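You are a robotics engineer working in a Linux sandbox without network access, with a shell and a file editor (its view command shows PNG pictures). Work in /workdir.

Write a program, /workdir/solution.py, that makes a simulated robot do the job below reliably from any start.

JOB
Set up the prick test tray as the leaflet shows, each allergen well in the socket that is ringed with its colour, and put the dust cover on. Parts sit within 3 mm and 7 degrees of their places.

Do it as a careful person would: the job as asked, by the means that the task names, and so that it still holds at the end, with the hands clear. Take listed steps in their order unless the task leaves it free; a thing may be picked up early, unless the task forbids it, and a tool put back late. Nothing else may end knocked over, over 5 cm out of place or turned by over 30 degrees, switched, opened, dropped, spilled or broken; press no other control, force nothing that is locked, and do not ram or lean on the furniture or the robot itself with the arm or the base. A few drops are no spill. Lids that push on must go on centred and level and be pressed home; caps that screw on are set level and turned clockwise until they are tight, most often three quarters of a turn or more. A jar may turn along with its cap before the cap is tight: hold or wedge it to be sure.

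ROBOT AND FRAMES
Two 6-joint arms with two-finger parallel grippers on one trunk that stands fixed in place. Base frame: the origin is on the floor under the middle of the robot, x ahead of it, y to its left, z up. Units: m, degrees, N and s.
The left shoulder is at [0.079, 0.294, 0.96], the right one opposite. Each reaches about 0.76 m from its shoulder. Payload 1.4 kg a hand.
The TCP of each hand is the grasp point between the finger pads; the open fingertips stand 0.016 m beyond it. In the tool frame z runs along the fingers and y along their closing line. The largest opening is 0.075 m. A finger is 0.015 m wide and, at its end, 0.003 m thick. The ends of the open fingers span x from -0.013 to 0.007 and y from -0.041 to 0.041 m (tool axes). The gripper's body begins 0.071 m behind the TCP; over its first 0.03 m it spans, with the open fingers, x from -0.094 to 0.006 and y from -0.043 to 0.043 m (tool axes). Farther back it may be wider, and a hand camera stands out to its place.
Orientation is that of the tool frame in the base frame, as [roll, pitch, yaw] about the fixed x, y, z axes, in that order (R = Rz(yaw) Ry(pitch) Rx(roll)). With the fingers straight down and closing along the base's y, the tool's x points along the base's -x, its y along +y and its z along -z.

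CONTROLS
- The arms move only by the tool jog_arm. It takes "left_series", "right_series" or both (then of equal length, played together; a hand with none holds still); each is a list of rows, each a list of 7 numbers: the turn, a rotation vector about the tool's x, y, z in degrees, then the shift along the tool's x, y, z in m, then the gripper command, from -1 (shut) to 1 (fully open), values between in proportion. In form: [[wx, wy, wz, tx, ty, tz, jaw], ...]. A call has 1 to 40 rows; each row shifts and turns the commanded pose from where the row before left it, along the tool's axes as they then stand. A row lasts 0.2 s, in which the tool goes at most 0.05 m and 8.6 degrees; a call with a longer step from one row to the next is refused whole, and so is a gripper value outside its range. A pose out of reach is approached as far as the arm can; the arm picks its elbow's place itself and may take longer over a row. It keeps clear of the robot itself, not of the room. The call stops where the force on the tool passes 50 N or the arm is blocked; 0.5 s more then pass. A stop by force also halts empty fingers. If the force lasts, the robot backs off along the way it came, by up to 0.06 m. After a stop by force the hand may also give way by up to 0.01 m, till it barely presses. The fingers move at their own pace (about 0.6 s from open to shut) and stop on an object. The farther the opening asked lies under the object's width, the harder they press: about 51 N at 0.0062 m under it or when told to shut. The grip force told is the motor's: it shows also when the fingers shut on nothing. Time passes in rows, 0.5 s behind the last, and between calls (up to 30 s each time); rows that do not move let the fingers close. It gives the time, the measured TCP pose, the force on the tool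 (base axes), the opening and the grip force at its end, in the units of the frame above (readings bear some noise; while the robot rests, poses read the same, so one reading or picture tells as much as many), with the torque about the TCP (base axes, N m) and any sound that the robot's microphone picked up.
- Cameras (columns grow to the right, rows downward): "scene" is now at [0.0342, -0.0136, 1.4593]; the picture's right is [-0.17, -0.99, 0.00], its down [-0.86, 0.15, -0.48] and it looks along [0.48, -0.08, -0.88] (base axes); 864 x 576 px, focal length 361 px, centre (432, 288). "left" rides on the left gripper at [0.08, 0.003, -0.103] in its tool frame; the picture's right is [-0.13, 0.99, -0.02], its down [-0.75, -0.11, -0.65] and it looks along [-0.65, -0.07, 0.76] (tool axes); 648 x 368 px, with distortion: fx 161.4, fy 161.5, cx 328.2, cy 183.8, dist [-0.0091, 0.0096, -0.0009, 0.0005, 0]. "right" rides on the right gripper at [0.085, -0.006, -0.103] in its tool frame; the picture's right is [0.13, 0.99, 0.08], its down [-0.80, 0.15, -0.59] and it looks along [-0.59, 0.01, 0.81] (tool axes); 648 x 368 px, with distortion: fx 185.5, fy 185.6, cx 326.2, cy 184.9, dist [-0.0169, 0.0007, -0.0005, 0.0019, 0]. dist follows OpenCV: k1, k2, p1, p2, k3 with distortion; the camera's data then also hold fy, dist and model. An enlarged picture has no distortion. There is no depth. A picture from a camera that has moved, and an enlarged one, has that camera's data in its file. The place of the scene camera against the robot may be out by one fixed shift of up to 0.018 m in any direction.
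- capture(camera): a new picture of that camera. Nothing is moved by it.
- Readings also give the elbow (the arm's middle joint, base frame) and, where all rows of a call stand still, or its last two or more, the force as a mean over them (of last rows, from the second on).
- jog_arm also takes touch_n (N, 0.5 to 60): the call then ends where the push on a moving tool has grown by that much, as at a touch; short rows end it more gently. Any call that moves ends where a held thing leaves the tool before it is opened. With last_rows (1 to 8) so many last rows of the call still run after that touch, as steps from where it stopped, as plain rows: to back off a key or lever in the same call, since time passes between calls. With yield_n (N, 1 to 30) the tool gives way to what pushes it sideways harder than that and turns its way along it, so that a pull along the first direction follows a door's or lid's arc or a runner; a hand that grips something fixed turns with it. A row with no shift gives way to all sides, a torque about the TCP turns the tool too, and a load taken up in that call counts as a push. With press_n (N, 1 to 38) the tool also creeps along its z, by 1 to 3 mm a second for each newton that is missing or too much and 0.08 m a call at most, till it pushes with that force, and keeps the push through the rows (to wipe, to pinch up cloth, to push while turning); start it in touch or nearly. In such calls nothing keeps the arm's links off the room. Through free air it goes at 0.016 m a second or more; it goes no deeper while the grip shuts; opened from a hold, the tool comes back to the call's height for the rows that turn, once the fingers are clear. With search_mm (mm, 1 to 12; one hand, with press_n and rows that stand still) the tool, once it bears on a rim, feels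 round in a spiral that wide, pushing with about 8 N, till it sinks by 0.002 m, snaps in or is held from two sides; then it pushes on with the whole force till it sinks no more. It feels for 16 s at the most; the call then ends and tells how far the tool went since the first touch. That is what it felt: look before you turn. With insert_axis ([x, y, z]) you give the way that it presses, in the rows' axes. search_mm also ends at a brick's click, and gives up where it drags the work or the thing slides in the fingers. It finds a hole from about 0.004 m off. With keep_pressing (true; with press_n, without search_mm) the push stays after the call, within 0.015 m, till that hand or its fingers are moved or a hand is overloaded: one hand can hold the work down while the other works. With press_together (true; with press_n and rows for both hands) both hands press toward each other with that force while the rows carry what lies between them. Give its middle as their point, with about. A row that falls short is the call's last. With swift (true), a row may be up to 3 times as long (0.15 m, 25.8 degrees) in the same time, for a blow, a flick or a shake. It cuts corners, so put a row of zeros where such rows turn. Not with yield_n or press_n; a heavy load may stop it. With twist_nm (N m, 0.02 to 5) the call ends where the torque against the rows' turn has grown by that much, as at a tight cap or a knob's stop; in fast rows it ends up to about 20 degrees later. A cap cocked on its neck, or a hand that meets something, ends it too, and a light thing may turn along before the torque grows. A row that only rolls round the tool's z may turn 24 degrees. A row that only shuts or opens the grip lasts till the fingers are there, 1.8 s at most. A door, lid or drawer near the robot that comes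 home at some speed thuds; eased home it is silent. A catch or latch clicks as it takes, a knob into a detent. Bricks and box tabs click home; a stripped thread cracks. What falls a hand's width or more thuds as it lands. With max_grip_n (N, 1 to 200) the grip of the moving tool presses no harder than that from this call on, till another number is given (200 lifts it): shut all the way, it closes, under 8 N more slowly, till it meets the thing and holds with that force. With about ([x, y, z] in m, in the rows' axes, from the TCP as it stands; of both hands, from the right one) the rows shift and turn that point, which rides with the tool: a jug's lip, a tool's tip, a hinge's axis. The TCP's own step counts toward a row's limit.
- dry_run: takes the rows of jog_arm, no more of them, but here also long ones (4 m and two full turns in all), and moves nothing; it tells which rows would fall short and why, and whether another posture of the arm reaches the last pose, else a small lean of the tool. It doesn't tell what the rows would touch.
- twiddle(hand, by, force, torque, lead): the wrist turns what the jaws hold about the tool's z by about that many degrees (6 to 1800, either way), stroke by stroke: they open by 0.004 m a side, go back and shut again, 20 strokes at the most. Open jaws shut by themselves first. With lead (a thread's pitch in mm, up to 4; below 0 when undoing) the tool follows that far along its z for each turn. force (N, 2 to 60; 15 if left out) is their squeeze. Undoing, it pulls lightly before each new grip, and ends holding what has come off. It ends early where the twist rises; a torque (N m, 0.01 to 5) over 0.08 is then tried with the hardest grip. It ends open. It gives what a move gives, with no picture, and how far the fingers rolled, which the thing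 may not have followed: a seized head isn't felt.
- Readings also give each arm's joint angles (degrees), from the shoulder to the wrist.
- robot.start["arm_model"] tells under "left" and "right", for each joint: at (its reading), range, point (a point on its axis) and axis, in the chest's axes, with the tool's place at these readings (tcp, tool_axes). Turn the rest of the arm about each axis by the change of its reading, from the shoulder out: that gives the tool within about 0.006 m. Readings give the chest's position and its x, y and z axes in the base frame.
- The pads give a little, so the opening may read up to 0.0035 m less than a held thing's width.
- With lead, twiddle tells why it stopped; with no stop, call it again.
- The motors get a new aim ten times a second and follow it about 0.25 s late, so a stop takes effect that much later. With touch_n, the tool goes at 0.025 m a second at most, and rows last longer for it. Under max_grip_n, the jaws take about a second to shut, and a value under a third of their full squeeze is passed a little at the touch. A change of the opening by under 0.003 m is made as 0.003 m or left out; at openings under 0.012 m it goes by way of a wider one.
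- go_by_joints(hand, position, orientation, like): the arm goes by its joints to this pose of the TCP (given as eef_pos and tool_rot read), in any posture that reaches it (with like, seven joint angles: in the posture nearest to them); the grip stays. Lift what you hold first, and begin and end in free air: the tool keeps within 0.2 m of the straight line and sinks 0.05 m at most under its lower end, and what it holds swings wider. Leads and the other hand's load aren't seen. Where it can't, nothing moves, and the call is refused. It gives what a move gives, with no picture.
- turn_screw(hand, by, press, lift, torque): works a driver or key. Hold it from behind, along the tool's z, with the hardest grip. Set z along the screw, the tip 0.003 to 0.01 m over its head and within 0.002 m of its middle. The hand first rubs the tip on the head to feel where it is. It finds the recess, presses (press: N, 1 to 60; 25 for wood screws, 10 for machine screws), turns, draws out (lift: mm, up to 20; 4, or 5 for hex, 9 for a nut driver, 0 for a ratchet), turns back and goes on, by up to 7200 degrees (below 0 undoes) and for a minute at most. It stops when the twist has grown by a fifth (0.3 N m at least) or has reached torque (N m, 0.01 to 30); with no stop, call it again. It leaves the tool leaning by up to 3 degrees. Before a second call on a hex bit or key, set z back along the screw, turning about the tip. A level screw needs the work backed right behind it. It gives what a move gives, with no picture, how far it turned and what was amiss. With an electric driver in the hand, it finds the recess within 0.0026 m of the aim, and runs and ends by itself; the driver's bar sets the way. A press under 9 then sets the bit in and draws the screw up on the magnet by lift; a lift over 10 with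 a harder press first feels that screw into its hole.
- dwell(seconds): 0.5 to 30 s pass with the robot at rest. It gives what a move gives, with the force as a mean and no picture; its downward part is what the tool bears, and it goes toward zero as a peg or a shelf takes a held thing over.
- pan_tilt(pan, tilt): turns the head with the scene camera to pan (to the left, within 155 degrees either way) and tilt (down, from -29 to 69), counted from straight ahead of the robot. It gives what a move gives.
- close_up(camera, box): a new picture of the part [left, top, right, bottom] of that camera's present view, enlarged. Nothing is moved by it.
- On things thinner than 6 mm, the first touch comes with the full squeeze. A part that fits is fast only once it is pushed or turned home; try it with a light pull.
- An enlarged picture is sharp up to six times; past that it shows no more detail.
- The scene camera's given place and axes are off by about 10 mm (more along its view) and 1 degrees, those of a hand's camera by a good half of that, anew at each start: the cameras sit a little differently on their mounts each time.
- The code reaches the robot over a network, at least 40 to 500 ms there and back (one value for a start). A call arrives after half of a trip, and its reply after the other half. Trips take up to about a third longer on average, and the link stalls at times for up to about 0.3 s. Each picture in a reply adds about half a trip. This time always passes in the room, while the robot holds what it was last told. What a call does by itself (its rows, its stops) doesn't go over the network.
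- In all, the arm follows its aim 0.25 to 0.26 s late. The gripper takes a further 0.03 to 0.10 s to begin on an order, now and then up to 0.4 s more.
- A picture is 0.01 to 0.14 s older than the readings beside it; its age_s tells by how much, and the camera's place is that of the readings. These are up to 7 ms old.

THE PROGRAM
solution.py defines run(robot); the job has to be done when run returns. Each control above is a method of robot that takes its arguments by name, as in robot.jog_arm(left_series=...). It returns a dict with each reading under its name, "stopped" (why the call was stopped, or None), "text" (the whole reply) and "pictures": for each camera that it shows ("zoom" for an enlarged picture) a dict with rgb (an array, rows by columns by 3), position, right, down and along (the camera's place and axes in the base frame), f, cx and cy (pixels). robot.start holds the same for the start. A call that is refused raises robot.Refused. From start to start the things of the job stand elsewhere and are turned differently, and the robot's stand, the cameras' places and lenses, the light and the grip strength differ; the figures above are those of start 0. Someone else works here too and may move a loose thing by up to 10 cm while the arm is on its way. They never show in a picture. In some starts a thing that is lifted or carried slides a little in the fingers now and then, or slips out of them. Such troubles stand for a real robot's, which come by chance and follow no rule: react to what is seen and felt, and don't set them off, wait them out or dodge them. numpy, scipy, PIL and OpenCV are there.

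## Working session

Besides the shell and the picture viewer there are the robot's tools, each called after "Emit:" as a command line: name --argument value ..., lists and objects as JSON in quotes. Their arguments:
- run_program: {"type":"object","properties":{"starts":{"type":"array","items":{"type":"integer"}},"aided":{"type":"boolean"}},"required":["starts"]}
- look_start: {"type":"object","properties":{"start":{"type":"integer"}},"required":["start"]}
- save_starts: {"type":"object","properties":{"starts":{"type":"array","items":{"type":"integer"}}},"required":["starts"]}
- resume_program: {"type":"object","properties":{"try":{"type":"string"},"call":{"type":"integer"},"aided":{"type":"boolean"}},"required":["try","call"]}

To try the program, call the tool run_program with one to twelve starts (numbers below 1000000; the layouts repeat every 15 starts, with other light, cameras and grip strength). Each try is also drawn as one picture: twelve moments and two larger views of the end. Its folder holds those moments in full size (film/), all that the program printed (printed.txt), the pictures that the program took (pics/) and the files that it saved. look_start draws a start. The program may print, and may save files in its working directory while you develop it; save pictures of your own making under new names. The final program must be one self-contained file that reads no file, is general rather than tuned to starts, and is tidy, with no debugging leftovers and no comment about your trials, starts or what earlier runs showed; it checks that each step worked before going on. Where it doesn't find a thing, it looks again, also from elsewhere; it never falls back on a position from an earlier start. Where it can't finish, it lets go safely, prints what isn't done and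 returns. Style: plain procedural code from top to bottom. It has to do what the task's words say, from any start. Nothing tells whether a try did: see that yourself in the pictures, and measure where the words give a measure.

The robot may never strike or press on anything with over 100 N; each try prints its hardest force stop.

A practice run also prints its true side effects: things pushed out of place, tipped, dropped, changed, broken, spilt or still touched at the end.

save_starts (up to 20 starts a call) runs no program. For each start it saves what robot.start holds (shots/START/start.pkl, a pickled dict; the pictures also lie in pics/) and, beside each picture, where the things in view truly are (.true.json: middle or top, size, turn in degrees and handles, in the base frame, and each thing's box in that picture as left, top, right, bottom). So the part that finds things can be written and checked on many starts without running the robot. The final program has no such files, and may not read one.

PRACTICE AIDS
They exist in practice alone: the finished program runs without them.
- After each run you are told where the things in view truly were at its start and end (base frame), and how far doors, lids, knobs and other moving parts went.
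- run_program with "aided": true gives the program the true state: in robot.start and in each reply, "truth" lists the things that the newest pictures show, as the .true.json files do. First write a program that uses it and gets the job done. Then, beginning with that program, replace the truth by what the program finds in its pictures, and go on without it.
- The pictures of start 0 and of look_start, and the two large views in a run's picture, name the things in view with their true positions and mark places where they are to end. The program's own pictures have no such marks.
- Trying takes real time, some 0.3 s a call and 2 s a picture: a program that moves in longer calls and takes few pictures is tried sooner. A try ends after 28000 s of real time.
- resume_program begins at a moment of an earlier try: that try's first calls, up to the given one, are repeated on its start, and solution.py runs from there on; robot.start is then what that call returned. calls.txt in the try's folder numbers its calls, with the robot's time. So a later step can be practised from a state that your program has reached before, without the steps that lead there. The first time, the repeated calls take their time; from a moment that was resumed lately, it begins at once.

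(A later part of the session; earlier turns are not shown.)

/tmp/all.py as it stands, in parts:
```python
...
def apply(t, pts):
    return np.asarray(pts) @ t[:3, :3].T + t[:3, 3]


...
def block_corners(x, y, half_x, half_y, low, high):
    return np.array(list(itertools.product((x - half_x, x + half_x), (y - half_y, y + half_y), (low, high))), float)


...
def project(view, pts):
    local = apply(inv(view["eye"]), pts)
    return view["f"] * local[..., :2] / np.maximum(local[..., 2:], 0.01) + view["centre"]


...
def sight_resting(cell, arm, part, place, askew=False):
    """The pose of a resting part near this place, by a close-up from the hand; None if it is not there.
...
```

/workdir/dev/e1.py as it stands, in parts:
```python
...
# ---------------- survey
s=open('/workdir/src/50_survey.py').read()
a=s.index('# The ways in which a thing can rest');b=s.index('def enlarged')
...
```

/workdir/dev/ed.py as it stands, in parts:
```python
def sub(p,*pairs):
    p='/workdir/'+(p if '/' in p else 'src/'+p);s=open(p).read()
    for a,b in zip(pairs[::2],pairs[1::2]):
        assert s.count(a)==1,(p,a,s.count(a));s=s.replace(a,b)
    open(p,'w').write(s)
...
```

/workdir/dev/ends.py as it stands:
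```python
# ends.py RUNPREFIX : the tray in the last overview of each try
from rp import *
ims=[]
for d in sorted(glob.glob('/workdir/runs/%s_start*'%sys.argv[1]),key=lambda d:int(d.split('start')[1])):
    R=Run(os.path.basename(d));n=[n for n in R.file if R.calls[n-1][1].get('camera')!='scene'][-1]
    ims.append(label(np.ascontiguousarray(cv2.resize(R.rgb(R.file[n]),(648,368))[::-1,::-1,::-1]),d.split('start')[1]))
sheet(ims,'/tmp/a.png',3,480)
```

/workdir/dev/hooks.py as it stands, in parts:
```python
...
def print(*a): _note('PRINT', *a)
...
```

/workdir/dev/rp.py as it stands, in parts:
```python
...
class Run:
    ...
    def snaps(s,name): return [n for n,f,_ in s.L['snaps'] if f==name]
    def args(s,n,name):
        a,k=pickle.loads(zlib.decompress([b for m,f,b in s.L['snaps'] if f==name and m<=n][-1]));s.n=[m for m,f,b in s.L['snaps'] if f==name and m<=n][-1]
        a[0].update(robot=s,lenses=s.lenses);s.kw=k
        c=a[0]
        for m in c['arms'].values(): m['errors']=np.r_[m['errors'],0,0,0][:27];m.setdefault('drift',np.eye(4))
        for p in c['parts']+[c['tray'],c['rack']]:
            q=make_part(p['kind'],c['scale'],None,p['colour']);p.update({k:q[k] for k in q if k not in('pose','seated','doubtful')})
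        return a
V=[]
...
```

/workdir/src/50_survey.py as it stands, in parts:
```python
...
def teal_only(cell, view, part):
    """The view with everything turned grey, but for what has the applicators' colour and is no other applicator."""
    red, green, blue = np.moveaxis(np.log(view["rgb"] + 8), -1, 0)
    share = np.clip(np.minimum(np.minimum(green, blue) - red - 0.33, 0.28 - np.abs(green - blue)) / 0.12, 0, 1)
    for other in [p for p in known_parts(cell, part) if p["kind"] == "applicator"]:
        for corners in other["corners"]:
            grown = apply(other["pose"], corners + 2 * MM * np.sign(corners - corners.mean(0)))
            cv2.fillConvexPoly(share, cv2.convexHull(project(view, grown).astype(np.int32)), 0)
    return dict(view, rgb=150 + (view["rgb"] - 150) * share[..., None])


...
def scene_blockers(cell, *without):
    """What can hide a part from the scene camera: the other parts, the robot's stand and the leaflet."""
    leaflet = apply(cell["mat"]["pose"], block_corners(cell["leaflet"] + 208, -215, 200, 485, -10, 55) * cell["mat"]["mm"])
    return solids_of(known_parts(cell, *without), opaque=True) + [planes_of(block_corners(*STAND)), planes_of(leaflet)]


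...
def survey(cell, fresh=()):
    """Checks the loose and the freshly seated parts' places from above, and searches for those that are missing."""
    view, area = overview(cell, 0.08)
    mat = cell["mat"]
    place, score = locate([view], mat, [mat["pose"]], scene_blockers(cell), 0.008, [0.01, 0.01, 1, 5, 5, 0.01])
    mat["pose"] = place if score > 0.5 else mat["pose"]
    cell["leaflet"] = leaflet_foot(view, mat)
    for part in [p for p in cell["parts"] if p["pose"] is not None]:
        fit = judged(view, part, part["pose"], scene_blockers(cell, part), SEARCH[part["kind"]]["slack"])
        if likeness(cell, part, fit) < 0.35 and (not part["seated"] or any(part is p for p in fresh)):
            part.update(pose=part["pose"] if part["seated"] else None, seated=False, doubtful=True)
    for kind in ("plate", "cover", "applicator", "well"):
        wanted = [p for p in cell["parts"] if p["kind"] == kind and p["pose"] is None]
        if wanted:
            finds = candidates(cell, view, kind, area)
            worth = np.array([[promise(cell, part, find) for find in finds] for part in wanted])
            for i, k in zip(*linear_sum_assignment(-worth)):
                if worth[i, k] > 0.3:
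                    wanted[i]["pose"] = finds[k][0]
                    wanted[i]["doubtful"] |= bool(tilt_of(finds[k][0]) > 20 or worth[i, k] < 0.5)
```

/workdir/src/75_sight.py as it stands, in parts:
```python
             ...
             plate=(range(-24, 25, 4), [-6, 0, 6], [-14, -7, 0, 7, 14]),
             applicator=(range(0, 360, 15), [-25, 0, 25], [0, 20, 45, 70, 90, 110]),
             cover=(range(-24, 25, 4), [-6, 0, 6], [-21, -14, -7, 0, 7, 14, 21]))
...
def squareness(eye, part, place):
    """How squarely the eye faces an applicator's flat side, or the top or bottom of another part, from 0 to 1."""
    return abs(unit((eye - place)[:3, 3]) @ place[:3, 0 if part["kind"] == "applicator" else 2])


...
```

```bash
cd /workdir/dev; awk '/FAULT appl/{f=1} f' ../runs/024_start60/log.txt | grep -v 'set_aim\|survey\|approach\|follow\|lift\|lower' | sed 's/  */ /g;s/applicator/app/g' | cut -c1-110 | head -24; python3 ends.py 024
```

```text
 472 FAULT app [530.1 -92.9 859.3]
 475 PRINT app: it slipped out of the fingers
 480 INSPECT appl=0.56 [ -0.6 19.8 -6.1 3.8 -151.2 -93. ] right [527.4 -72.9 796.5] t114 TRUE [532. -69. 791.]
 483 INSPECT appl=0.69 [-0.2 -1.4 -0. -0.8 0.6 0.2] right [527.3 -74.3 796.4] t115 TRUE [532. -69. 791.] t118
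 483 == app left -85/45>45/20 w51 c6.3 stopover t90 1.99 t=1060
 489 resting appl=0.55 [ 4.4 -3.1 1.5 6.3 -0.7 0. ]
 491 grip 50.30 F [-0.3 0.9 0.3]
 495 hold appl=0.73 dhold [-2.1 0.1 -3.4 0. -8.3 -1.3]
 495 PRINT app: it slid in the fingers
 497 == app NOPLAN 1.88 t=1104
 497 == SETDOWN left held>45/-20 w51 c0.0 stopover t59 0.48
 500 hold appl=0.74 dhold [-0.3 -0.1 0.4 0.1 -0.7 0.1]
 507 INSPECT appl=0.75 [ 1.1 1.4 -5.1 24.1 -24.8 1.4] left [321.4 62.1 755.6] t93 TRUE [323. 62. 749.] t95
 510 INSPECT appl=0.79 [-1.3 -3.1 -1. 1.4 -0. -0.1] left [320.1 59. 754.6] t94 TRUE [323. 62. 749.] t95
 510 == app left -133/-4>45/0 w51 c6.3 stopover t90 1.92 t=1145
 514 resting appl=0.75 [ 0.9 1.1 0.2 1.4 0.6 -0.1]
 516 grip 50.30 F [ 0.2 -0.8 0.6]
 520 hold appl=0.75 dhold [-0.7 0.1 0.3 -0.5 0.4 0.2]
 526 INSPECT appl=0.73 [ 2.2 1. 2. -3. 3.7 0.5] left [334.8 77.7 754.5] t94 TRUE [337. 79. 749.] t95
 526 == app left 45/-35>-82/60 w22 c6.3 1.85 t=1190
 530 resting appl=0.82 [-1.9 -3.1 -0.6 1.3 -2.1 -0.4]
 532 grip 21.80 F [-0.5 0.4 0.1]
 536 hold appl=0.77 dhold [ 0.1 0.1 0.9 -0. 0.5 0.2] tray=0.58 drift [ 5.6 -3.1 2.3 0.4]
 538 hold appl=0.51 dhold [-14.7 1.2 7.2 -0.8 -59.6 -0.7]
```

View /tmp/a.png

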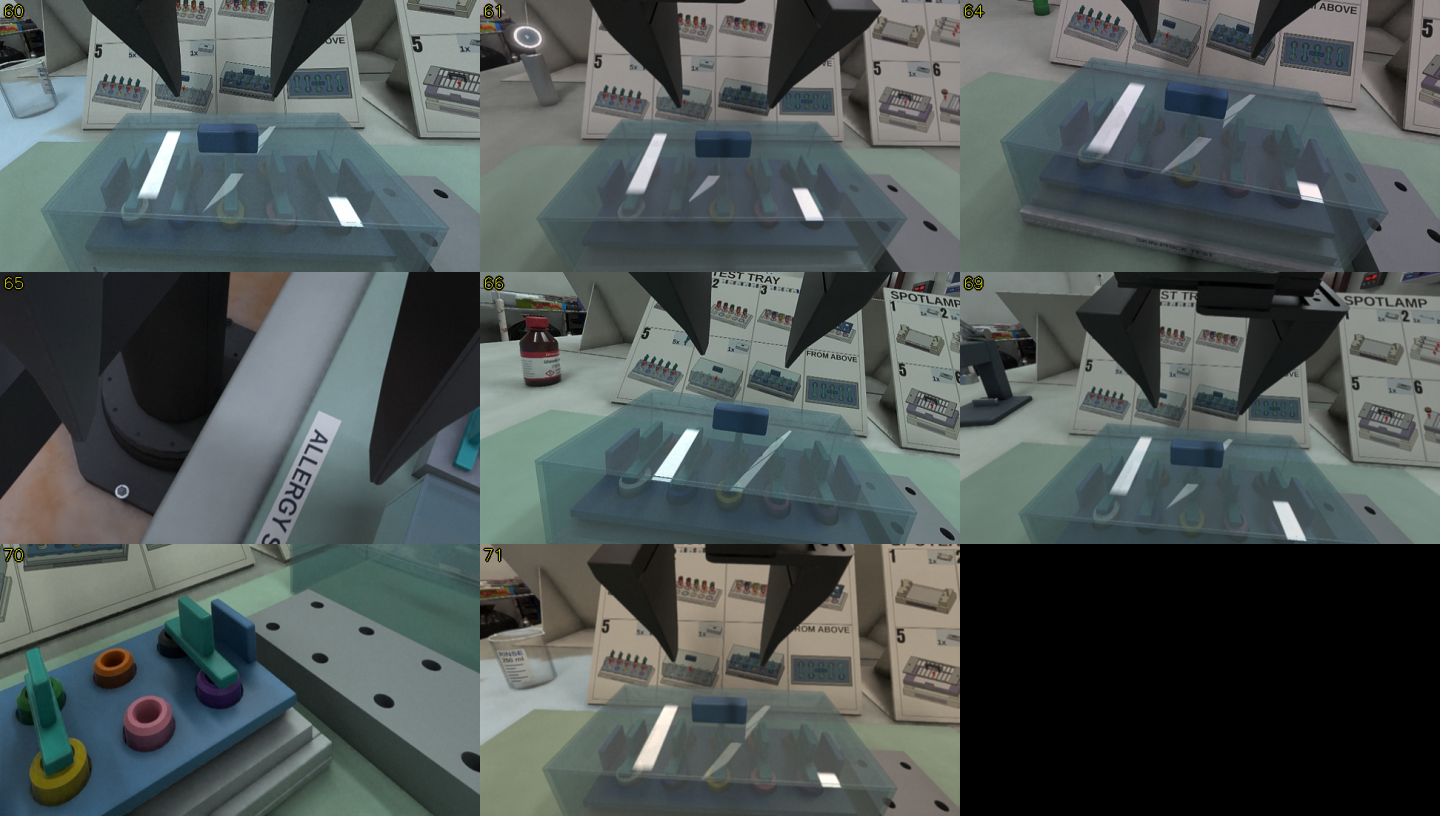

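```bash
cd /workdir/dev; sed -i 's/place\[:3, 0 if part\["kind"\] == "applicator" else 2\]/place[:3, 1 if part["kind"] == "applicator" else 2]/' ../src/75_sight.py; python3 w7.py 024_start70 024_start60 024_start64 024_start71 023_start10 023_start14 023_start2 023_start8 | cut -c1-80 | awk '{k=($1 ~ /start70/ && $6=="None")} k{n++} !k{print} END{print n" now None in 70"}' | head -40;  awk '$1>497' ../runs/024_start70/log.txt | grep INSPECT | grep -vc None
```

```text
Still running in the background as job /tmp/bash_jobs.1000/d46233f15f3e (pid 10940).
```

```bash
cat /tmp/bash_jobs.1000/d46233f15f3e/stdout
```

```text
131
024_start70:752 appl old t55 new t45 true (255, 95)
024_start70:941 appl old t23 new t36 true (329, 95)
024_start70:1043 appl old t52 new t43 true (239, 95)
023_start10:550 appl old t17 new t108 true (10, 110)
023_start10:571 appl old t100 new t86 true (6, 95)
023_start14:674 appl old t41 new None true (3, 95)
22 now None in 70
44
```

```bash
cd /workdir/dev; cat > q.py <<'E'
from rp import *
def stat(v,p,T,blocks):
    m=np.zeros(v['rgb'].shape[:2],np.uint8)
    for k in blocks: cv2.fillConvexPoly(m,cv2.convexHull(project(v,apply(T,p['corners'][k])).astype(np.int32)),1)
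    m=cv2.erode(m,np.ones((9,9)));r,g,b=np.log(v['rgb'][m>0]+8).T
    return np.percentile(g-b,(5,50,95)).round(2),np.percentile(np.minimum(g,b)-r,(5,50)).round(2)
A=[];P=[]
for d in sorted(glob.glob('/workdir/runs/02[134]_*')):
    R=Run(os.path.basename(d));got=set()
    for n in R.snaps('sight_resting')[9:]:
        a=R.args(n,'sight_resting');k=a[2]['kind']
        if k in('applicator','plate') and (k,a[1]['side']) not in got and not R.kw:
            V.clear();T=sight_resting(*a)
            if T is not None: got.add((k,a[1]['side']));(A if k=='applicator' else P).append(np.r_[stat(V[0],a[2],T,[0,1] if k=='applicator' else [1,2])])
for X in (A,P): print(len(X));print(np.percentile(X,(0,10,50,90,100),axis=0).round(2))
E
python3 q.py; grep -n 'applicator=\|plate=' ../src/20_shapes.py
```

```text
35
[[-0.17 -0.06 -0.04  0.15  0.64]
 [-0.08 -0.05 -0.03  0.41  0.69]
 [-0.04 -0.01  0.01  0.53  0.86]
 [ 0.04  0.06  0.1   0.63  0.99]
 [ 0.06  0.1   0.14  0.81  1.07]]
28
[[-0.49 -0.44 -0.31  0.17  0.31]
 [-0.45 -0.41 -0.28  0.2   0.36]
 [-0.4  -0.38 -0.24  0.26  0.46]
 [-0.37 -0.34 -0.21  0.32  0.56]
 [-0.33 -0.3  -0.17  0.35  0.64]]
17:    plate=[(0, 0, 41.8, 99, -6, 0, BLUE), (0, 96, 15.6, 2.8, 0, 21.7, BLUE), (0, -96, 15.6, 2.8, 0, 21.7, BLUE)],
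18:    applicator=[(0, 0, 26.7, 4.8, 0, 5.8, TEAL), (0, 0, 11.7, 2.4, 5.8, 26.4, TEAL),
90:        spacing = dict(tray=8, plate=5, applicator=2, cover=3, rack=6).get(kind, 14)
```

```bash
cd /workdir/dev; python3 - <<'E'
from ed import *
sub('50_survey.py','''    share = np.clip(np.minimum(np.minimum(green, blue) - red - 0.33, 0.28 - np.abs(green - blue)) / 0.12, 0, 1)
''','''    share = np.minimum(np.interp(np.minimum(green, blue) - red, (0.33, 0.45), (0, 1)),
                       np.interp(green - blue, (-0.2, -0.11, 0.18, 0.28), (0, 1, 1, 0))).astype(np.float32)
''','''    leaflet = apply(cell["mat"]["pose"], block_corners(cell["leaflet"] + 208, -215, 200, 485, -10, 55) * cell["mat"]["mm"])
''','''    mat = cell["mat"]
    leaflet = apply(mat["pose"], block_corners(cell["leaflet"] + 208, -215, 200, 485, -10, 55) * mat["mm"])
''')
E
awk 'length>120{print FILENAME": "FNR}' ../src/*.py; python3 s6.py 024_start69 021_start29; sh build.sh; python3 mock.py 018_start3 | tail -2 | cut -c1-150; cp -r ../src src_025
```

```text
24 69 | well 0.78orange plat 0.90 appl 0.63 cove 0.67
21 29 | well 0.68orange plat 0.89 appl 0.67 cove 0.75
1903 solution.py
[] calls 51 real 8 cpu 9 MB 230
ValueError: setting an array element with a sequence. The requested array has an inhomogeneous shape after 1 dimensions. The detected shape was (5,) +
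```

```bash
cd /workdir/dev; python3 mock.py 018_start3 | tail -12 | cut -c1-200; cat mock.py | head -40; tail -12 log.txt 2>/dev/null | cut -c1-160
```

```text
^^^^^^^^^^^^^^^^^^^^^^^^^^^^
ValueError: setting an array element with a sequence. The requested array has an inhomogeneous shape after 1 dimensions. The detected shape was (5,) + inhomogeneous part.

[] calls 51 real 7 cpu 9 MB 230
ValueError: setting an array element with a sequence. The requested array has an inhomogeneous shape after 1 dimensions. The detected shape was (5,) + inhomogeneous part. |
"""smoke test: mock.py RUN ; replays the recorded calibration+survey, then ideal arm with faked sight results"""
import sys,os,numpy as np
from rp import Run
R=Run(sys.argv[1]);os.makedirs('/tmp/mock',exist_ok=True);os.chdir('/tmp/mock')
G={};exec(compile(open('/workdir/solution.py').read(),'/workdir/solution.py','exec'),G);globals().update({k:v for k,v in G.items() if k in('pose','turn','tool_pose','Rotation','true_tool','inv')})
END=R.snaps('survey')[0]+6;rng=np.random.default_rng(int(sys.argv[2]) if len(sys.argv)>2 else 0);P=float(sys.argv[3]) if len(sys.argv)>3 else 0
class M:
    Refused=R.Refused;start=dict(R.L['start'],pictures=R.lenses);T={};gap=dict(left=.075,right=.075);w=0;n=0
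    def rep(s):
        r=dict(stopped=None,text='',pictures={},clock=0)
        for k in('left','right'):
            T=s.T.get(k,np.eye(4));r.update({k+'_eef_pos':T[:3,3],k+'_tool_rot':Rotation.from_matrix(T[:3,:3]).as_euler('xyz',True),k+'_finger_gap':s.gap[k],k+'_force':[0,0,0],k+'_joint angles':[0]*7})
        return r
    def __getattr__(s,name):
        def f(**k):
            s.n+=1
            if name=='go_by_joints': s.T[k['hand']]=pose(Rotation.from_euler('xyz',k['orientation'],True).as_matrix(),k['position'])
            if name=='jog_arm':
                key=[x for x in k if x.endswith('series')][0];h=key[:-7];assert 1<=len(k[key])<=40
                for row in k[key]:
                    assert np.isfinite(row).all() and np.linalg.norm(row[:3])<8.6 and np.linalg.norm(row[3:6])<.05;s.T[h]=s.T[h]@pose(turn(np.radians(row[:3])),row[3:6])
                if rng.random()<P/5: s.w=0
                s.gap[h]=(row[6]+1)*.0375 if row[6]>-1 else s.w
            if s.n<=END and R.calls[s.n-1][0]==name: R.n=s.n-1;return getattr(R,name)(**k)
            if name=='close_up':
                s.k=getattr(M,'k',-1)+1;M.k=s.k;R.n=END-6+s.k%6 if k['camera']=='scene' else [i for i,c in enumerate(R.calls) if c[1].get('camera')==k['camera']][0];return R.close_up()
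            return s.rep()
        return f
m=M()
def over(name,fn):
    f=G[name];G[name]=lambda *a,**k:fn(f,*a,**k)
def hold(f,cell,arm,*a,**k):
    h=arm['hold'];v=f(cell,arm,*a,**k);arm['hold']=h if rng.random()>P else G['spin'](10,(0,1,0))@h;return v
def tk(f,cell,part,move): m.w=move['grasp']['width']-.0008;return f(cell,part,move)
def rest(f,c,a,p,t,**r):
    if rng.random()<P: return f(c,a,p,t,**r)
    return t
def seat(f,c,a,p,t):
    f(c,a,p,t)
    if rng.random()>P: p.update(pose=t,seated=True,doubtful=False)
```

```bash
cd /workdir/dev; sed -i "s|open('/workdir/solution.py').read()|open('/workdir/solution.py').read().replace(*(['len(shifts) < 3 or np.linalg.norm(shifts[-1] - shifts[-3])','len(shifts) < 2 or np.linalg.norm(shifts[-1] - shifts[-2])'] if sys.argv[1]<'025' else 'aa'))|" mock.py; python3 mock.py 023_start3 | tail -2 | cut -c1-150
```

```text
['plate: the tray is not where it was', 'cover: the tray is not where it was', 'The tray is set up and covered.'] calls 423 real 64 cpu 67 MB 279
 56 == red left 0/-10>84/-10 w18 c0.3 0.13 t=105 | 73 == brown left -23/30>-96/30 w18 c0.3 0.12 t=0 | 90 == green right 48/30>72/30 w18 c0.3 0.14 t=0 
```

Emit:
run_program --starts '[65,80,85,78,82,87,88,89,91,94]'

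```text
start 65: the program ran to its end; ended at 1102 s after 514 calls; force stops 0; side effects: none; picture: runs/025_start65/film.png
truly, at the start (base frame, m): allergen well middle [0.239, 0.11, 0.774], turned -67.0 degrees; allergen well middle [0.41, 0.119, 0.774], turned -9.0 degrees; allergen well middle [0.575, -0.018, 0.758], turned 97.0 degrees; allergen well middle [0.554, 0.221, 0.758], turned -89.0 degrees; allergen well middle [0.543, -0.094, 0.774], turned 36.0 degrees; allergen well middle [0.253, 0.251, 0.766], turned -126.0 degrees; allergen well middle [0.232, -0.034, 0.766], turned -95.0 degrees; allergen well middle [0.217, 0.052, 0.766], turned -76.0 degrees; allergen well middle [0.316, 0.08, 0.774], turned -136.0 degrees; allergen well middle [0.468, 0.27, 0.766], turned 83.0 degrees; guide plate middle [0.337, -0.051, 0.78], turned 96.0 degrees; twin applicator middle [0.35, -0.186, 0.782], turned -175.0 degrees; twin applicator middle [0.383, -0.183, 0.782], turned -175.0 degrees; twin applicator middle [0.416, -0.18, 0.782], turned -175.0 degrees; twin applicator middle [0.449, -0.177, 0.782], turned 2.0 degrees; twin applicator middle [0.482, -0.174, 0.782], turned -175.0 degrees
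truly, at the end (base frame, m): allergen well middle [0.471, 0.036, 0.779], turned -55.0 degrees; allergen well middle [0.474, 0.003, 0.779], turned 85.0 degrees; allergen well middle [0.477, -0.03, 0.779], turned 20.0 degrees; allergen well middle [0.48, -0.063, 0.779], turned -20.0 degrees; allergen well middle [0.434, 0.033, 0.779], turned -126.0 degrees; allergen well middle [0.437, 0.0, 0.779], turned -131.0 degrees; allergen well middle [0.44, -0.034, 0.779], turned -78.0 degrees; allergen well middle [0.443, -0.067, 0.779], turned -149.0 degrees; allergen well middle [0.446, -0.1, 0.779], turned -12.0 degrees; guide plate middle [0.459, -0.032, 0.797], turned 95.0 degrees; twin applicator middle [0.464, -0.099, 0.799], turned -84.0 degrees; twin applicator middle [0.458, -0.032, 0.799], turned -86.0 degrees; twin applicator middle [0.462, -0.067, 0.799], turned -85.0 degrees; twin applicator middle [0.452, 0.034, 0.799], turned 95.0 degrees; twin applicator middle [0.454, 0.0, 0.799], turned -85.0 degrees; dust cover middle [0.46, -0.032, 0.809], turned -85.0 degrees
['The tray is set up and covered.'] calls 514 real 1390 cpu 142 MB 257

start 80: the program ran to its end; ended at 1249 s after 540 calls; force stops 0; side effects: none; picture: runs/025_start80/film.png
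truly, at the start (base frame, m): allergen well middle [0.239, 0.11, 0.774], turned -67.0 degrees; allergen well middle [0.41, 0.119, 0.774], turned -9.0 degrees; allergen well middle [0.574, -0.018, 0.758], turned 96.0 degrees; allergen well middle [0.562, 0.221, 0.758], turned -82.0 degrees; allergen well middle [0.543, -0.094, 0.774], turned 36.0 degrees; allergen well middle [0.253, 0.251, 0.766], turned -126.0 degrees; allergen well middle [0.232, -0.034, 0.766], turned -95.0 degrees; allergen well middle [0.217, 0.052, 0.766], turned -76.0 degrees; allergen well middle [0.316, 0.08, 0.774], turned -136.0 degrees; allergen well middle [0.468, 0.27, 0.766], turned 83.0 degrees; guide plate middle [0.337, -0.051, 0.78], turned 96.0 degrees; twin applicator middle [0.35, -0.186, 0.782], turned -175.0 degrees; twin applicator middle [0.383, -0.183, 0.782], turned -175.0 degrees; twin applicator middle [0.416, -0.18, 0.782], turned -175.0 degrees; twin applicator middle [0.449, -0.177, 0.782], turned 2.0 degrees; twin applicator middle [0.482, -0.174, 0.782], turned -175.0 degrees
truly, at the end (base frame, m): allergen well middle [0.471, 0.035, 0.779], turned -66.0 degrees; allergen well middle [0.474, 0.002, 0.779], turned 74.0 degrees; allergen well middle [0.477, -0.031, 0.779], turned 18.0 degrees; allergen well middle [0.48, -0.064, 0.779], turned -171.0 degrees; allergen well middle [0.483, -0.097, 0.779], turned 108.0 degrees; allergen well middle [0.435, 0.033, 0.779], turned -126.0 degrees; allergen well middle [0.438, -0.001, 0.779], turned -130.0 degrees; allergen well middle [0.44, -0.034, 0.779], turned -172.0 degrees; allergen well middle [0.443, -0.067, 0.779], turned -139.0 degrees; allergen well middle [0.446, -0.1, 0.779], turned -2.0 degrees;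 guide plate middle [0.458, -0.032, 0.797], turned 95.0 degrees; twin applicator middle [0.462, -0.067, 0.799], turned -86.0 degrees; twin applicator middle [0.46, -0.033, 0.799], turned -85.0 degrees; twin applicator middle [0.455, 0.001, 0.799], turned -85.0 degrees; twin applicator middle [0.453, 0.033, 0.799], turned 95.0 degrees; twin applicator middle [0.465, -0.099, 0.799], turned -86.0 degrees
['green well: it slid in the fingers', 'orange well: the hand was stopped: out of reach', 'orange well: it slid in the fingers', 'The tray is set up and covered.'] calls 540 real 1456 cpu 150 MB 251

start 85: the program ran to its end; ended at 1010 s after 456 calls; force stops 0; side effects: none; picture: runs/025_start85/film.png
truly, at the start (base frame, m): allergen well middle [0.506, 0.017, 0.769], turned 60.0 degrees; allergen well middle [0.435, 0.217, 0.769], turned -93.0 degrees; allergen well middle [0.486, 0.191, 0.769], turned -101.0 degrees; allergen well middle [0.268, 0.266, 0.753], turned 2.0 degrees; allergen well middle [0.382, 0.13, 0.769], turned -49.0 degrees; allergen well middle [0.281, 0.181, 0.769], turned -111.0 degrees; allergen well middle [0.194, 0.008, 0.761], turned -102.0 degrees; allergen well middle [0.377, 0.226, 0.769], turned -37.0 degrees; allergen well middle [0.446, 0.149, 0.769], turned 100.0 degrees; allergen well middle [0.217, 0.218, 0.769], turned 105.0 degrees; guide plate middle [0.303, -0.028, 0.776], turned 97.0 degrees; twin applicator middle [0.317, -0.179, 0.778], turned -174.0 degrees; twin applicator middle [0.352, -0.175, 0.778], turned -174.0 degrees; twin applicator middle [0.387, -0.171, 0.778], turned 3.0 degrees; twin applicator middle [0.421, -0.168, 0.778], turned -174.0 degrees; twin applicator middle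 [0.456, -0.164, 0.778], turned -174.0 degrees
truly, at the end (base frame, m): allergen well middle [0.44, 0.055, 0.775], turned -2.0 degrees; allergen well middle [0.444, 0.02, 0.775], turned -177.0 degrees; allergen well middle [0.448, -0.015, 0.775], turned 124.0 degrees; allergen well middle [0.451, -0.049, 0.775], turned -157.0 degrees; allergen well middle [0.455, -0.084, 0.775], turned -40.0 degrees; allergen well middle [0.402, 0.051, 0.775], turned 140.0 degrees; allergen well middle [0.406, 0.017, 0.775], turned 176.0 degrees; allergen well middle [0.41, -0.019, 0.775], turned -95.0 degrees; allergen well middle [0.413, -0.053, 0.775], turned -52.0 degrees; allergen well middle [0.416, -0.088, 0.775], turned 91.0 degrees; guide plate middle [0.428, -0.017, 0.793], turned 96.0 degrees; twin applicator middle [0.435, -0.086, 0.796], turned -84.0 degrees; twin applicator middle [0.429, -0.019, 0.796], turned -84.0 degrees; twin applicator middle [0.421, 0.052, 0.796], turned 96.0 degrees; twin applicator middle [0.424, 0.018, 0.796], turned -84.0 degrees; twin applicator middle [0.432, -0.053, 0.796], turned -84.0 degrees
['blue well: the hand was stopped: out of reach', 'blue well: it found no way there; nothing moved', 'blue well: the hand was stopped: out of reach', 'blue well: it found no way there; nothing moved', 'blue well: the hand was stopped: out of reach', 'blue well: it found no way there; nothing moved', 'blue well: the hand was stopped: out of reach', 'blue well: it found no way there; nothing moved'] calls 456 real 1404 cpu 92 MB 260

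start 78: the program ran to its end; ended at 970 s after 457 calls; force stops 0; side effects: none; picture: runs/025_start78/film.png
truly, at the start (base frame, m): allergen well middle [0.312, 0.325, 0.748], turned -96.0 degrees; allergen well middle [0.579, 0.049, 0.756], turned -89.0 degrees; allergen well middle [0.281, 0.185, 0.748], turned -68.0 degrees; allergen well middle [0.55, 0.206, 0.756], turned 2.0 degrees; allergen well middle [0.265, -0.08, 0.748], turned -37.0 degrees; allergen well middle [0.289, 0.282, 0.748], turned 68.0 degrees; allergen well middle [0.281, 0.121, 0.748], turned -118.0 degrees; allergen well middle [0.304, 0.097, 0.756], turned 153.0 degrees; allergen well middle [0.331, 0.186, 0.756], turned 43.0 degrees; allergen well middle [0.369, 0.208, 0.756], turned 115.0 degrees; guide plate middle [0.366, 0.039, 0.762], turned 70.0 degrees; twin applicator middle [0.364, -0.115, 0.765], turned 175.0 degrees; twin applicator middle [0.397, -0.119, 0.765], turned 175.0 degrees; twin applicator middle [0.431, -0.122, 0.765], turned 175.0 degrees; twin applicator middle [0.464, -0.125, 0.765], turned 175.0 degrees; twin applicator middle [0.498, -0.128, 0.765], turned 173.0 degrees
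truly, at the end (base frame, m): allergen well middle [0.525, 0.084, 0.761], turned -13.0 degrees; allergen well middle [0.519, 0.017, 0.761], turned -77.0 degrees; allergen well middle [0.516, -0.017, 0.761], turned -1.0 degrees; allergen well middle [0.513, -0.051, 0.761], turned -97.0 degrees; allergen well middle [0.488, 0.087, 0.761], turned -76.0 degrees; allergen well middle [0.485, 0.054, 0.761], turned 148.0 degrees; allergen well middle [0.482, 0.02, 0.761], turned 153.0 degrees; allergen well middle [0.479, -0.013, 0.761], turned 66.0 degrees; allergen well middle [0.475, -0.047, 0.761], turned 104.0 degrees; guide plate middle [0.5, 0.019, 0.779], turned 85.0 degrees; twin applicator middle [0.507, 0.086, 0.781], turned 85.0 degrees; twin applicator middle [0.499, 0.019, 0.781], turned -96.0 degrees; twin applicator middle [0.505, 0.052, 0.781], turned 85.0 degrees; twin applicator middle [0.494, -0.049, 0.781], turned -96.0 degrees; twin applicator middle [0.497, -0.014, 0.781], turned -95.0 degrees; dust cover middle [0.501, 0.019, 0.791], turned -95.0 degrees
['The tray is set up and covered.'] calls 457 real 1172 cpu 73 MB 259

start 82: the program ran to its end; ended at 892 s after 440 calls; force stops 0; side effects: none; picture: runs/025_start82/film.png
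truly, at the start (base frame, m): allergen well middle [0.221, 0.031, 0.773], turned -24.0 degrees; allergen well middle [0.312, 0.105, 0.773], turned 58.0 degrees; allergen well middle [0.506, 0.116, 0.773], turned -90.0 degrees; allergen well middle [0.305, 0.256, 0.766], turned -101.0 degrees; allergen well middle [0.426, 0.06, 0.773], turned 51.0 degrees; allergen well middle [0.28, 0.22, 0.773], turned 147.0 degrees; allergen well middle [0.476, 0.13, 0.773], turned -29.0 degrees; allergen well middle [0.428, 0.109, 0.773], turned 63.0 degrees; allergen well middle [0.549, 0.208, 0.766], turned 156.0 degrees; allergen well middle [0.316, 0.167, 0.773], turned 151.0 degrees; guide plate middle [0.277, -0.042, 0.78], turned 81.0 degrees; twin applicator middle [0.266, -0.188, 0.782], turned 171.0 degrees; twin applicator middle [0.299, -0.193, 0.782], turned 171.0 degrees; twin applicator middle [0.332, -0.199, 0.782], turned 171.0 degrees; twin applicator middle [0.366, -0.204, 0.782], turned 171.0 degrees; twin applicator middle [0.399, -0.209, 0.782], turned 171.0 degrees
truly, at the end (base frame, m): allergen well middle [0.44, 0.0, 0.779], turned -36.0 degrees; allergen well middle [0.435, -0.034, 0.779], turned 59.0 degrees; allergen well middle [0.429, -0.067, 0.779], turned -138.0 degrees; allergen well middle [0.424, -0.1, 0.779], turned 102.0 degrees; allergen well middle [0.419, -0.134, 0.779], turned 27.0 degrees; allergen well middle [0.404, 0.006, 0.779], turned 124.0 degrees; allergen well middle [0.398, -0.028, 0.779], turned -17.0 degrees; allergen well middle [0.392, -0.061, 0.779], turned 51.0 degrees; allergen well middle [0.388, -0.094, 0.779], turned 179.0 degrees; allergen well middle [0.382, -0.128, 0.779], turned 139.0 degrees; guide plate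 middle [0.411, -0.064, 0.797], turned 81.0 degrees; twin applicator middle [0.406, -0.097, 0.799], turned 81.0 degrees; twin applicator middle [0.416, -0.032, 0.799], turned -99.0 degrees; twin applicator middle [0.421, 0.003, 0.799], turned -100.0 degrees; twin applicator middle [0.41, -0.065, 0.799], turned -99.0 degrees; twin applicator middle [0.4, -0.131, 0.799], turned -101.0 degrees
['applicator: it slid in the fingers', 'The tray is set up and covered.'] calls 440 real 1022 cpu 76 MB 244

start 87: the program ran to its end; ended at 905 s after 449 calls; force stops 0; side effects: none; picture: runs/025_start87/film.png
truly, at the start (base frame, m): allergen well middle [0.536, 0.26, 0.774], turned 28.0 degrees; allergen well middle [0.342, 0.241, 0.774], turned 136.0 degrees; allergen well middle [0.53, 0.209, 0.774], turned -12.0 degrees; allergen well middle [0.281, 0.33, 0.766], turned 50.0 degrees; allergen well middle [0.271, 0.022, 0.766], turned -59.0 degrees; allergen well middle [0.602, 0.196, 0.774], turned 111.0 degrees; allergen well middle [0.578, 0.092, 0.774], turned -70.0 degrees; allergen well middle [0.312, 0.303, 0.774], turned -123.0 degrees; allergen well middle [0.584, 0.276, 0.774], turned -50.0 degrees; allergen well middle [0.285, -0.05, 0.774], turned -165.0 degrees; guide plate middle [0.357, 0.052, 0.781], turned 93.0 degrees; twin applicator middle [0.37, -0.089, 0.783], turned -2.0 degrees; twin applicator middle [0.404, -0.091, 0.783], turned 178.0 degrees; twin applicator middle [0.438, -0.092, 0.783], turned 178.0 degrees; twin applicator middle [0.473, -0.094, 0.783], turned 178.0 degrees; twin applicator middle [0.507, -0.095, 0.783], turned 178.0 degrees
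truly, at the end (base frame, m): allergen well middle [0.524, 0.121, 0.78], turned -127.0 degrees; allergen well middle [0.523, 0.087, 0.78], turned -11.0 degrees; allergen well middle [0.521, 0.053, 0.78], turned -84.0 degrees; allergen well middle [0.52, 0.018, 0.78], turned -108.0 degrees; allergen well middle [0.518, -0.016, 0.78], turned -47.0 degrees; allergen well middle [0.486, 0.123, 0.78], turned 49.0 degrees; allergen well middle [0.484, 0.089, 0.78], turned -36.0 degrees; allergen well middle [0.483, 0.054, 0.78], turned 94.0 degrees; allergen well middle [0.482, 0.02, 0.78], turned -27.0 degrees; allergen well middle [0.48, -0.014, 0.78], turned -176.0 degrees; guide plate middle [0.502, 0.054, 0.798], turned 87.0 degrees; twin applicator middle [0.498, -0.015, 0.8], turned 87.0 degrees; twin applicator middle [0.501, 0.02, 0.8], turned 89.0 degrees; twin applicator middle [0.504, 0.089, 0.8], turned 87.0 degrees; twin applicator middle [0.506, 0.123, 0.8], turned 87.0 degrees; twin applicator middle [0.502, 0.055, 0.8], turned 87.0 degrees
['The tray is set up and covered.'] calls 449 real 1079 cpu 75 MB 252

start 88: the program ran to its end; ended at 935 s after 474 calls; force stops 0; side effects: none; picture: runs/025_start88/film.png
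truly, at the start (base frame, m): allergen well middle [0.382, 0.147, 0.76], turned 19.0 degrees; allergen well middle [0.265, -0.222, 0.76], turned 80.0 degrees; allergen well middle [0.335, 0.088, 0.76], turned -130.0 degrees; allergen well middle [0.218, -0.076, 0.76], turned -179.0 degrees; allergen well middle [0.301, 0.169, 0.76], turned 103.0 degrees; allergen well middle [0.425, 0.212, 0.753], turned -132.0 degrees; allergen well middle [0.415, 0.12, 0.76], turned 108.0 degrees; allergen well middle [0.417, 0.07, 0.76], turned 117.0 degrees; allergen well middle [0.467, -0.231, 0.76], turned -6.0 degrees; allergen well middle [0.514, 0.078, 0.76], turned 45.0 degrees; guide plate middle [0.301, -0.076, 0.767], turned 80.0 degrees; twin applicator middle [0.302, -0.239, 0.77], turned -179.0 degrees; twin applicator middle [0.337, -0.238, 0.77], turned -179.0 degrees; twin applicator middle [0.371, -0.237, 0.77], turned -179.0 degrees; twin applicator middle [0.406, -0.236, 0.77], turned -179.0 degrees; twin applicator middle [0.44, -0.236, 0.77], turned -179.0 degrees
truly, at the end (base frame, m): allergen well middle [0.443, -0.018, 0.766], turned -55.0 degrees; allergen well middle [0.444, -0.052, 0.766], turned 31.0 degrees; allergen well middle [0.445, -0.087, 0.766], turned -70.0 degrees; allergen well middle [0.446, -0.121, 0.766], turned 39.0 degrees; allergen well middle [0.446, -0.156, 0.766], turned 90.0 degrees; allergen well middle [0.404, -0.019, 0.766], turned -179.0 degrees; allergen well middle [0.406, -0.054, 0.766], turned 59.0 degrees; allergen well middle [0.406, -0.088, 0.766], turned 176.0 degrees; allergen well middle [0.407, -0.122, 0.766], turned 123.0 degrees; allergen well middle [0.408, -0.157, 0.766], turned 21.0 degrees; guide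 plate middle [0.425, -0.087, 0.784], turned 91.0 degrees; twin applicator middle [0.425, -0.088, 0.787], turned -89.0 degrees; twin applicator middle [0.423, -0.019, 0.787], turned -89.0 degrees; twin applicator middle [0.426, -0.122, 0.787], turned -89.0 degrees; twin applicator middle [0.426, -0.053, 0.787], turned -88.0 degrees; twin applicator middle [0.427, -0.157, 0.787], turned -90.0 degrees
['pink well: it slid in the fingers', 'purple well: the fingers did not close on it', 'The tray is set up and covered.'] calls 474 real 1144 cpu 90 MB 261

start 89: the program ran to its end; ended at 1002 s after 449 calls; force stops 0; side effects: none; picture: runs/025_start89/film.png
truly, at the start (base frame, m): allergen well middle [0.547, 0.131, 0.774], turned -11.0 degrees; allergen well middle [0.397, 0.29, 0.774], turned -179.0 degrees; allergen well middle [0.416, 0.233, 0.774], turned 168.0 degrees; allergen well middle [0.291, -0.107, 0.774], turned 20.0 degrees; allergen well middle [0.315, 0.261, 0.774], turned 129.0 degrees; allergen well middle [0.475, 0.192, 0.774], turned 71.0 degrees; allergen well middle [0.239, 0.172, 0.774], turned -81.0 degrees; allergen well middle [0.258, 0.25, 0.774], turned 10.0 degrees; allergen well middle [0.495, 0.259, 0.774], turned 69.0 degrees; allergen well middle [0.438, 0.264, 0.774], turned -19.0 degrees; guide plate middle [0.351, 0.024, 0.781], turned 96.0 degrees; twin applicator middle [0.383, -0.14, 0.783], turned -169.0 degrees; twin applicator middle [0.418, -0.133, 0.783], turned -169.0 degrees; twin applicator middle [0.453, -0.126, 0.783], turned -169.0 degrees; twin applicator middle [0.489, -0.119, 0.783], turned -169.0 degrees; twin applicator middle [0.524, -0.112, 0.783], turned -169.0 degrees
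truly, at the end (base frame, m): allergen well middle [0.488, 0.111, 0.78], turned -106.0 degrees; allergen well middle [0.495, 0.076, 0.78], turned 124.0 degrees; allergen well middle [0.502, 0.04, 0.78], turned 34.0 degrees; allergen well middle [0.509, 0.005, 0.78], turned 67.0 degrees; allergen well middle [0.516, -0.03, 0.78], turned -3.0 degrees; allergen well middle [0.449, 0.104, 0.78], turned -73.0 degrees; allergen well middle [0.456, 0.069, 0.78], turned -118.0 degrees; allergen well middle [0.463, 0.033, 0.78], turned -14.0 degrees; allergen well middle [0.47, -0.002, 0.78], turned 83.0 degrees; allergen well middle [0.477, -0.037, 0.78], turned -79.0 degrees; guide plate middle [0.483, 0.037, 0.799], turned 101.0 degrees; twin applicator middle [0.473, 0.072, 0.801], turned 101.0 degrees; twin applicator middle [0.47, 0.108, 0.801], turned -79.0 degrees; twin applicator middle [0.483, 0.037, 0.801], turned -79.0 degrees; twin applicator middle [0.489, 0.002, 0.801], turned -79.0 degrees; twin applicator middle [0.497, -0.034, 0.801], turned -79.0 degrees
['The tray is set up and covered.'] calls 449 real 1178 cpu 80 MB 279

start 91: the program ran to its end; ended at 1191 s after 503 calls; force stops 0; side effects: none; picture: runs/025_start91/film.png
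truly, at the start (base frame, m): allergen well middle [0.308, 0.118, 0.764], turned -82.0 degrees; allergen well middle [0.621, 0.302, 0.747], turned 175.0 degrees; allergen well middle [0.606, 0.175, 0.764], turned -117.0 degrees; allergen well middle [0.291, 0.02, 0.756], turned 126.0 degrees; allergen well middle [0.55, 0.168, 0.764], turned 7.0 degrees; allergen well middle [0.287, 0.212, 0.756], turned -9.0 degrees; allergen well middle [0.504, 0.163, 0.764], turned 171.0 degrees; allergen well middle [0.599, 0.122, 0.763], turned -111.0 degrees; allergen well middle [0.491, 0.224, 0.764], turned 100.0 degrees; allergen well middle [0.619, -0.006, 0.763], turned 112.0 degrees; guide plate middle [0.366, -0.004, 0.77], turned 99.0 degrees; twin applicator middle [0.39, -0.152, 0.773], turned -3.0 degrees; twin applicator middle [0.426, -0.152, 0.773], turned -179.0 degrees; twin applicator middle [0.461, -0.153, 0.773], turned 179.0 degrees; twin applicator middle [0.497, -0.154, 0.773], turned 179.0 degrees; twin applicator middle [0.532, -0.154, 0.773], turned 179.0 degrees
truly, at the end (base frame, m): allergen well middle [0.545, 0.07, 0.769], turned -60.0 degrees; allergen well middle [0.544, -0.001, 0.769], turned -167.0 degrees; allergen well middle [0.542, -0.037, 0.769], turned 113.0 degrees; allergen well middle [0.542, -0.072, 0.769], turned 77.0 degrees; allergen well middle [0.505, 0.071, 0.769], turned -138.0 degrees; allergen well middle [0.504, 0.036, 0.769], turned -92.0 degrees; allergen well middle [0.504, 0.0, 0.769], turned -98.0 degrees; allergen well middle [0.504, -0.036, 0.769], turned 89.0 degrees; allergen well middle [0.502, -0.071, 0.769], turned -150.0 degrees; guide plate middle [0.523, -0.001, 0.788], turned 89.0 degrees; twin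 applicator middle [0.526, 0.072, 0.791], turned -91.0 degrees; twin applicator middle [0.525, 0.036, 0.791], turned 90.0 degrees; twin applicator middle [0.524, -0.035, 0.791], turned -91.0 degrees; twin applicator middle [0.522, -0.071, 0.791], turned -91.0 degrees; twin applicator middle [0.525, 0.001, 0.791], turned -91.0 degrees; dust cover middle [0.524, -0.001, 0.801], turned 89.0 degrees
['The tray is set up and covered.'] calls 503 real 1374 cpu 120 MB 251

start 94: the program ran to its end; ended at 962 s after 475 calls; force stops 0; side effects: none; picture: runs/025_start94/film.png
truly, at the start (base frame, m): allergen well middle [0.491, 0.201, 0.769], turned 140.0 degrees; allergen well middle [0.328, 0.184, 0.769], turned 102.0 degrees; allergen well middle [0.307, 0.216, 0.769], turned -96.0 degrees; allergen well middle [0.306, 0.159, 0.769], turned -2.0 degrees; allergen well middle [0.561, 0.08, 0.769], turned -12.0 degrees; allergen well middle [0.228, 0.203, 0.753], turned 103.0 degrees; allergen well middle [0.535, 0.207, 0.769], turned 111.0 degrees; allergen well middle [0.24, 0.256, 0.761], turned 116.0 degrees; allergen well middle [0.443, 0.248, 0.769], turned 16.0 degrees; allergen well middle [0.538, 0.279, 0.769], turned -32.0 degrees; guide plate middle [0.372, -0.019, 0.775], turned 87.0 degrees; twin applicator middle [0.394, -0.154, 0.777], turned -171.0 degrees; twin applicator middle [0.427, -0.149, 0.777], turned -171.0 degrees; twin applicator middle [0.459, -0.144, 0.777], turned 9.0 degrees; twin applicator middle [0.492, -0.139, 0.777], turned -171.0 degrees; twin applicator middle [0.525, -0.134, 0.777], turned -171.0 degrees
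truly, at the end (base frame, m): allergen well middle [0.501, 0.075, 0.774], turned 78.0 degrees; allergen well middle [0.506, 0.042, 0.774], turned -6.0 degrees; allergen well middle [0.511, 0.009, 0.774], turned -130.0 degrees; allergen well middle [0.516, -0.024, 0.774], turned 22.0 degrees; allergen well middle [0.521, -0.057, 0.774], turned -83.0 degrees; allergen well middle [0.464, 0.069, 0.774], turned -114.0 degrees; allergen well middle [0.469, 0.036, 0.774], turned 42.0 degrees; allergen well middle [0.474, 0.003, 0.774], turned 92.0 degrees; guide plate middle [0.493, 0.006, 0.792], turned 99.0 degrees; twin applicator middle [0.492, 0.005, 0.794], turned -81.0 degrees; twin applicator middle [0.503, -0.06, 0.794], turned -82.0 degrees; twin applicator middle [0.498, -0.029, 0.794], turned 98.0 degrees; twin applicator middle [0.483, 0.074, 0.794], turned -81.0 degrees; twin applicator middle [0.487, 0.039, 0.794], turned -81.0 degrees; dust cover middle [0.493, 0.006, 0.804], turned -81.0 degrees; blue t-shirt middle [0.391, 0.407, 0.775], its own corners (two of the hem, then the upper outer ends) [[0.408, 0.33, 0.745], [0.389, 0.4, 0.745], [0.481, 0.471, 0.745], [0.324, 0.342, 0.745]], the middle of its top edge [0.402, 0.494, 0.749], 20% lying open
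['The tray is set up and covered.'] calls 475 real 1141 cpu 100 MB 260
```

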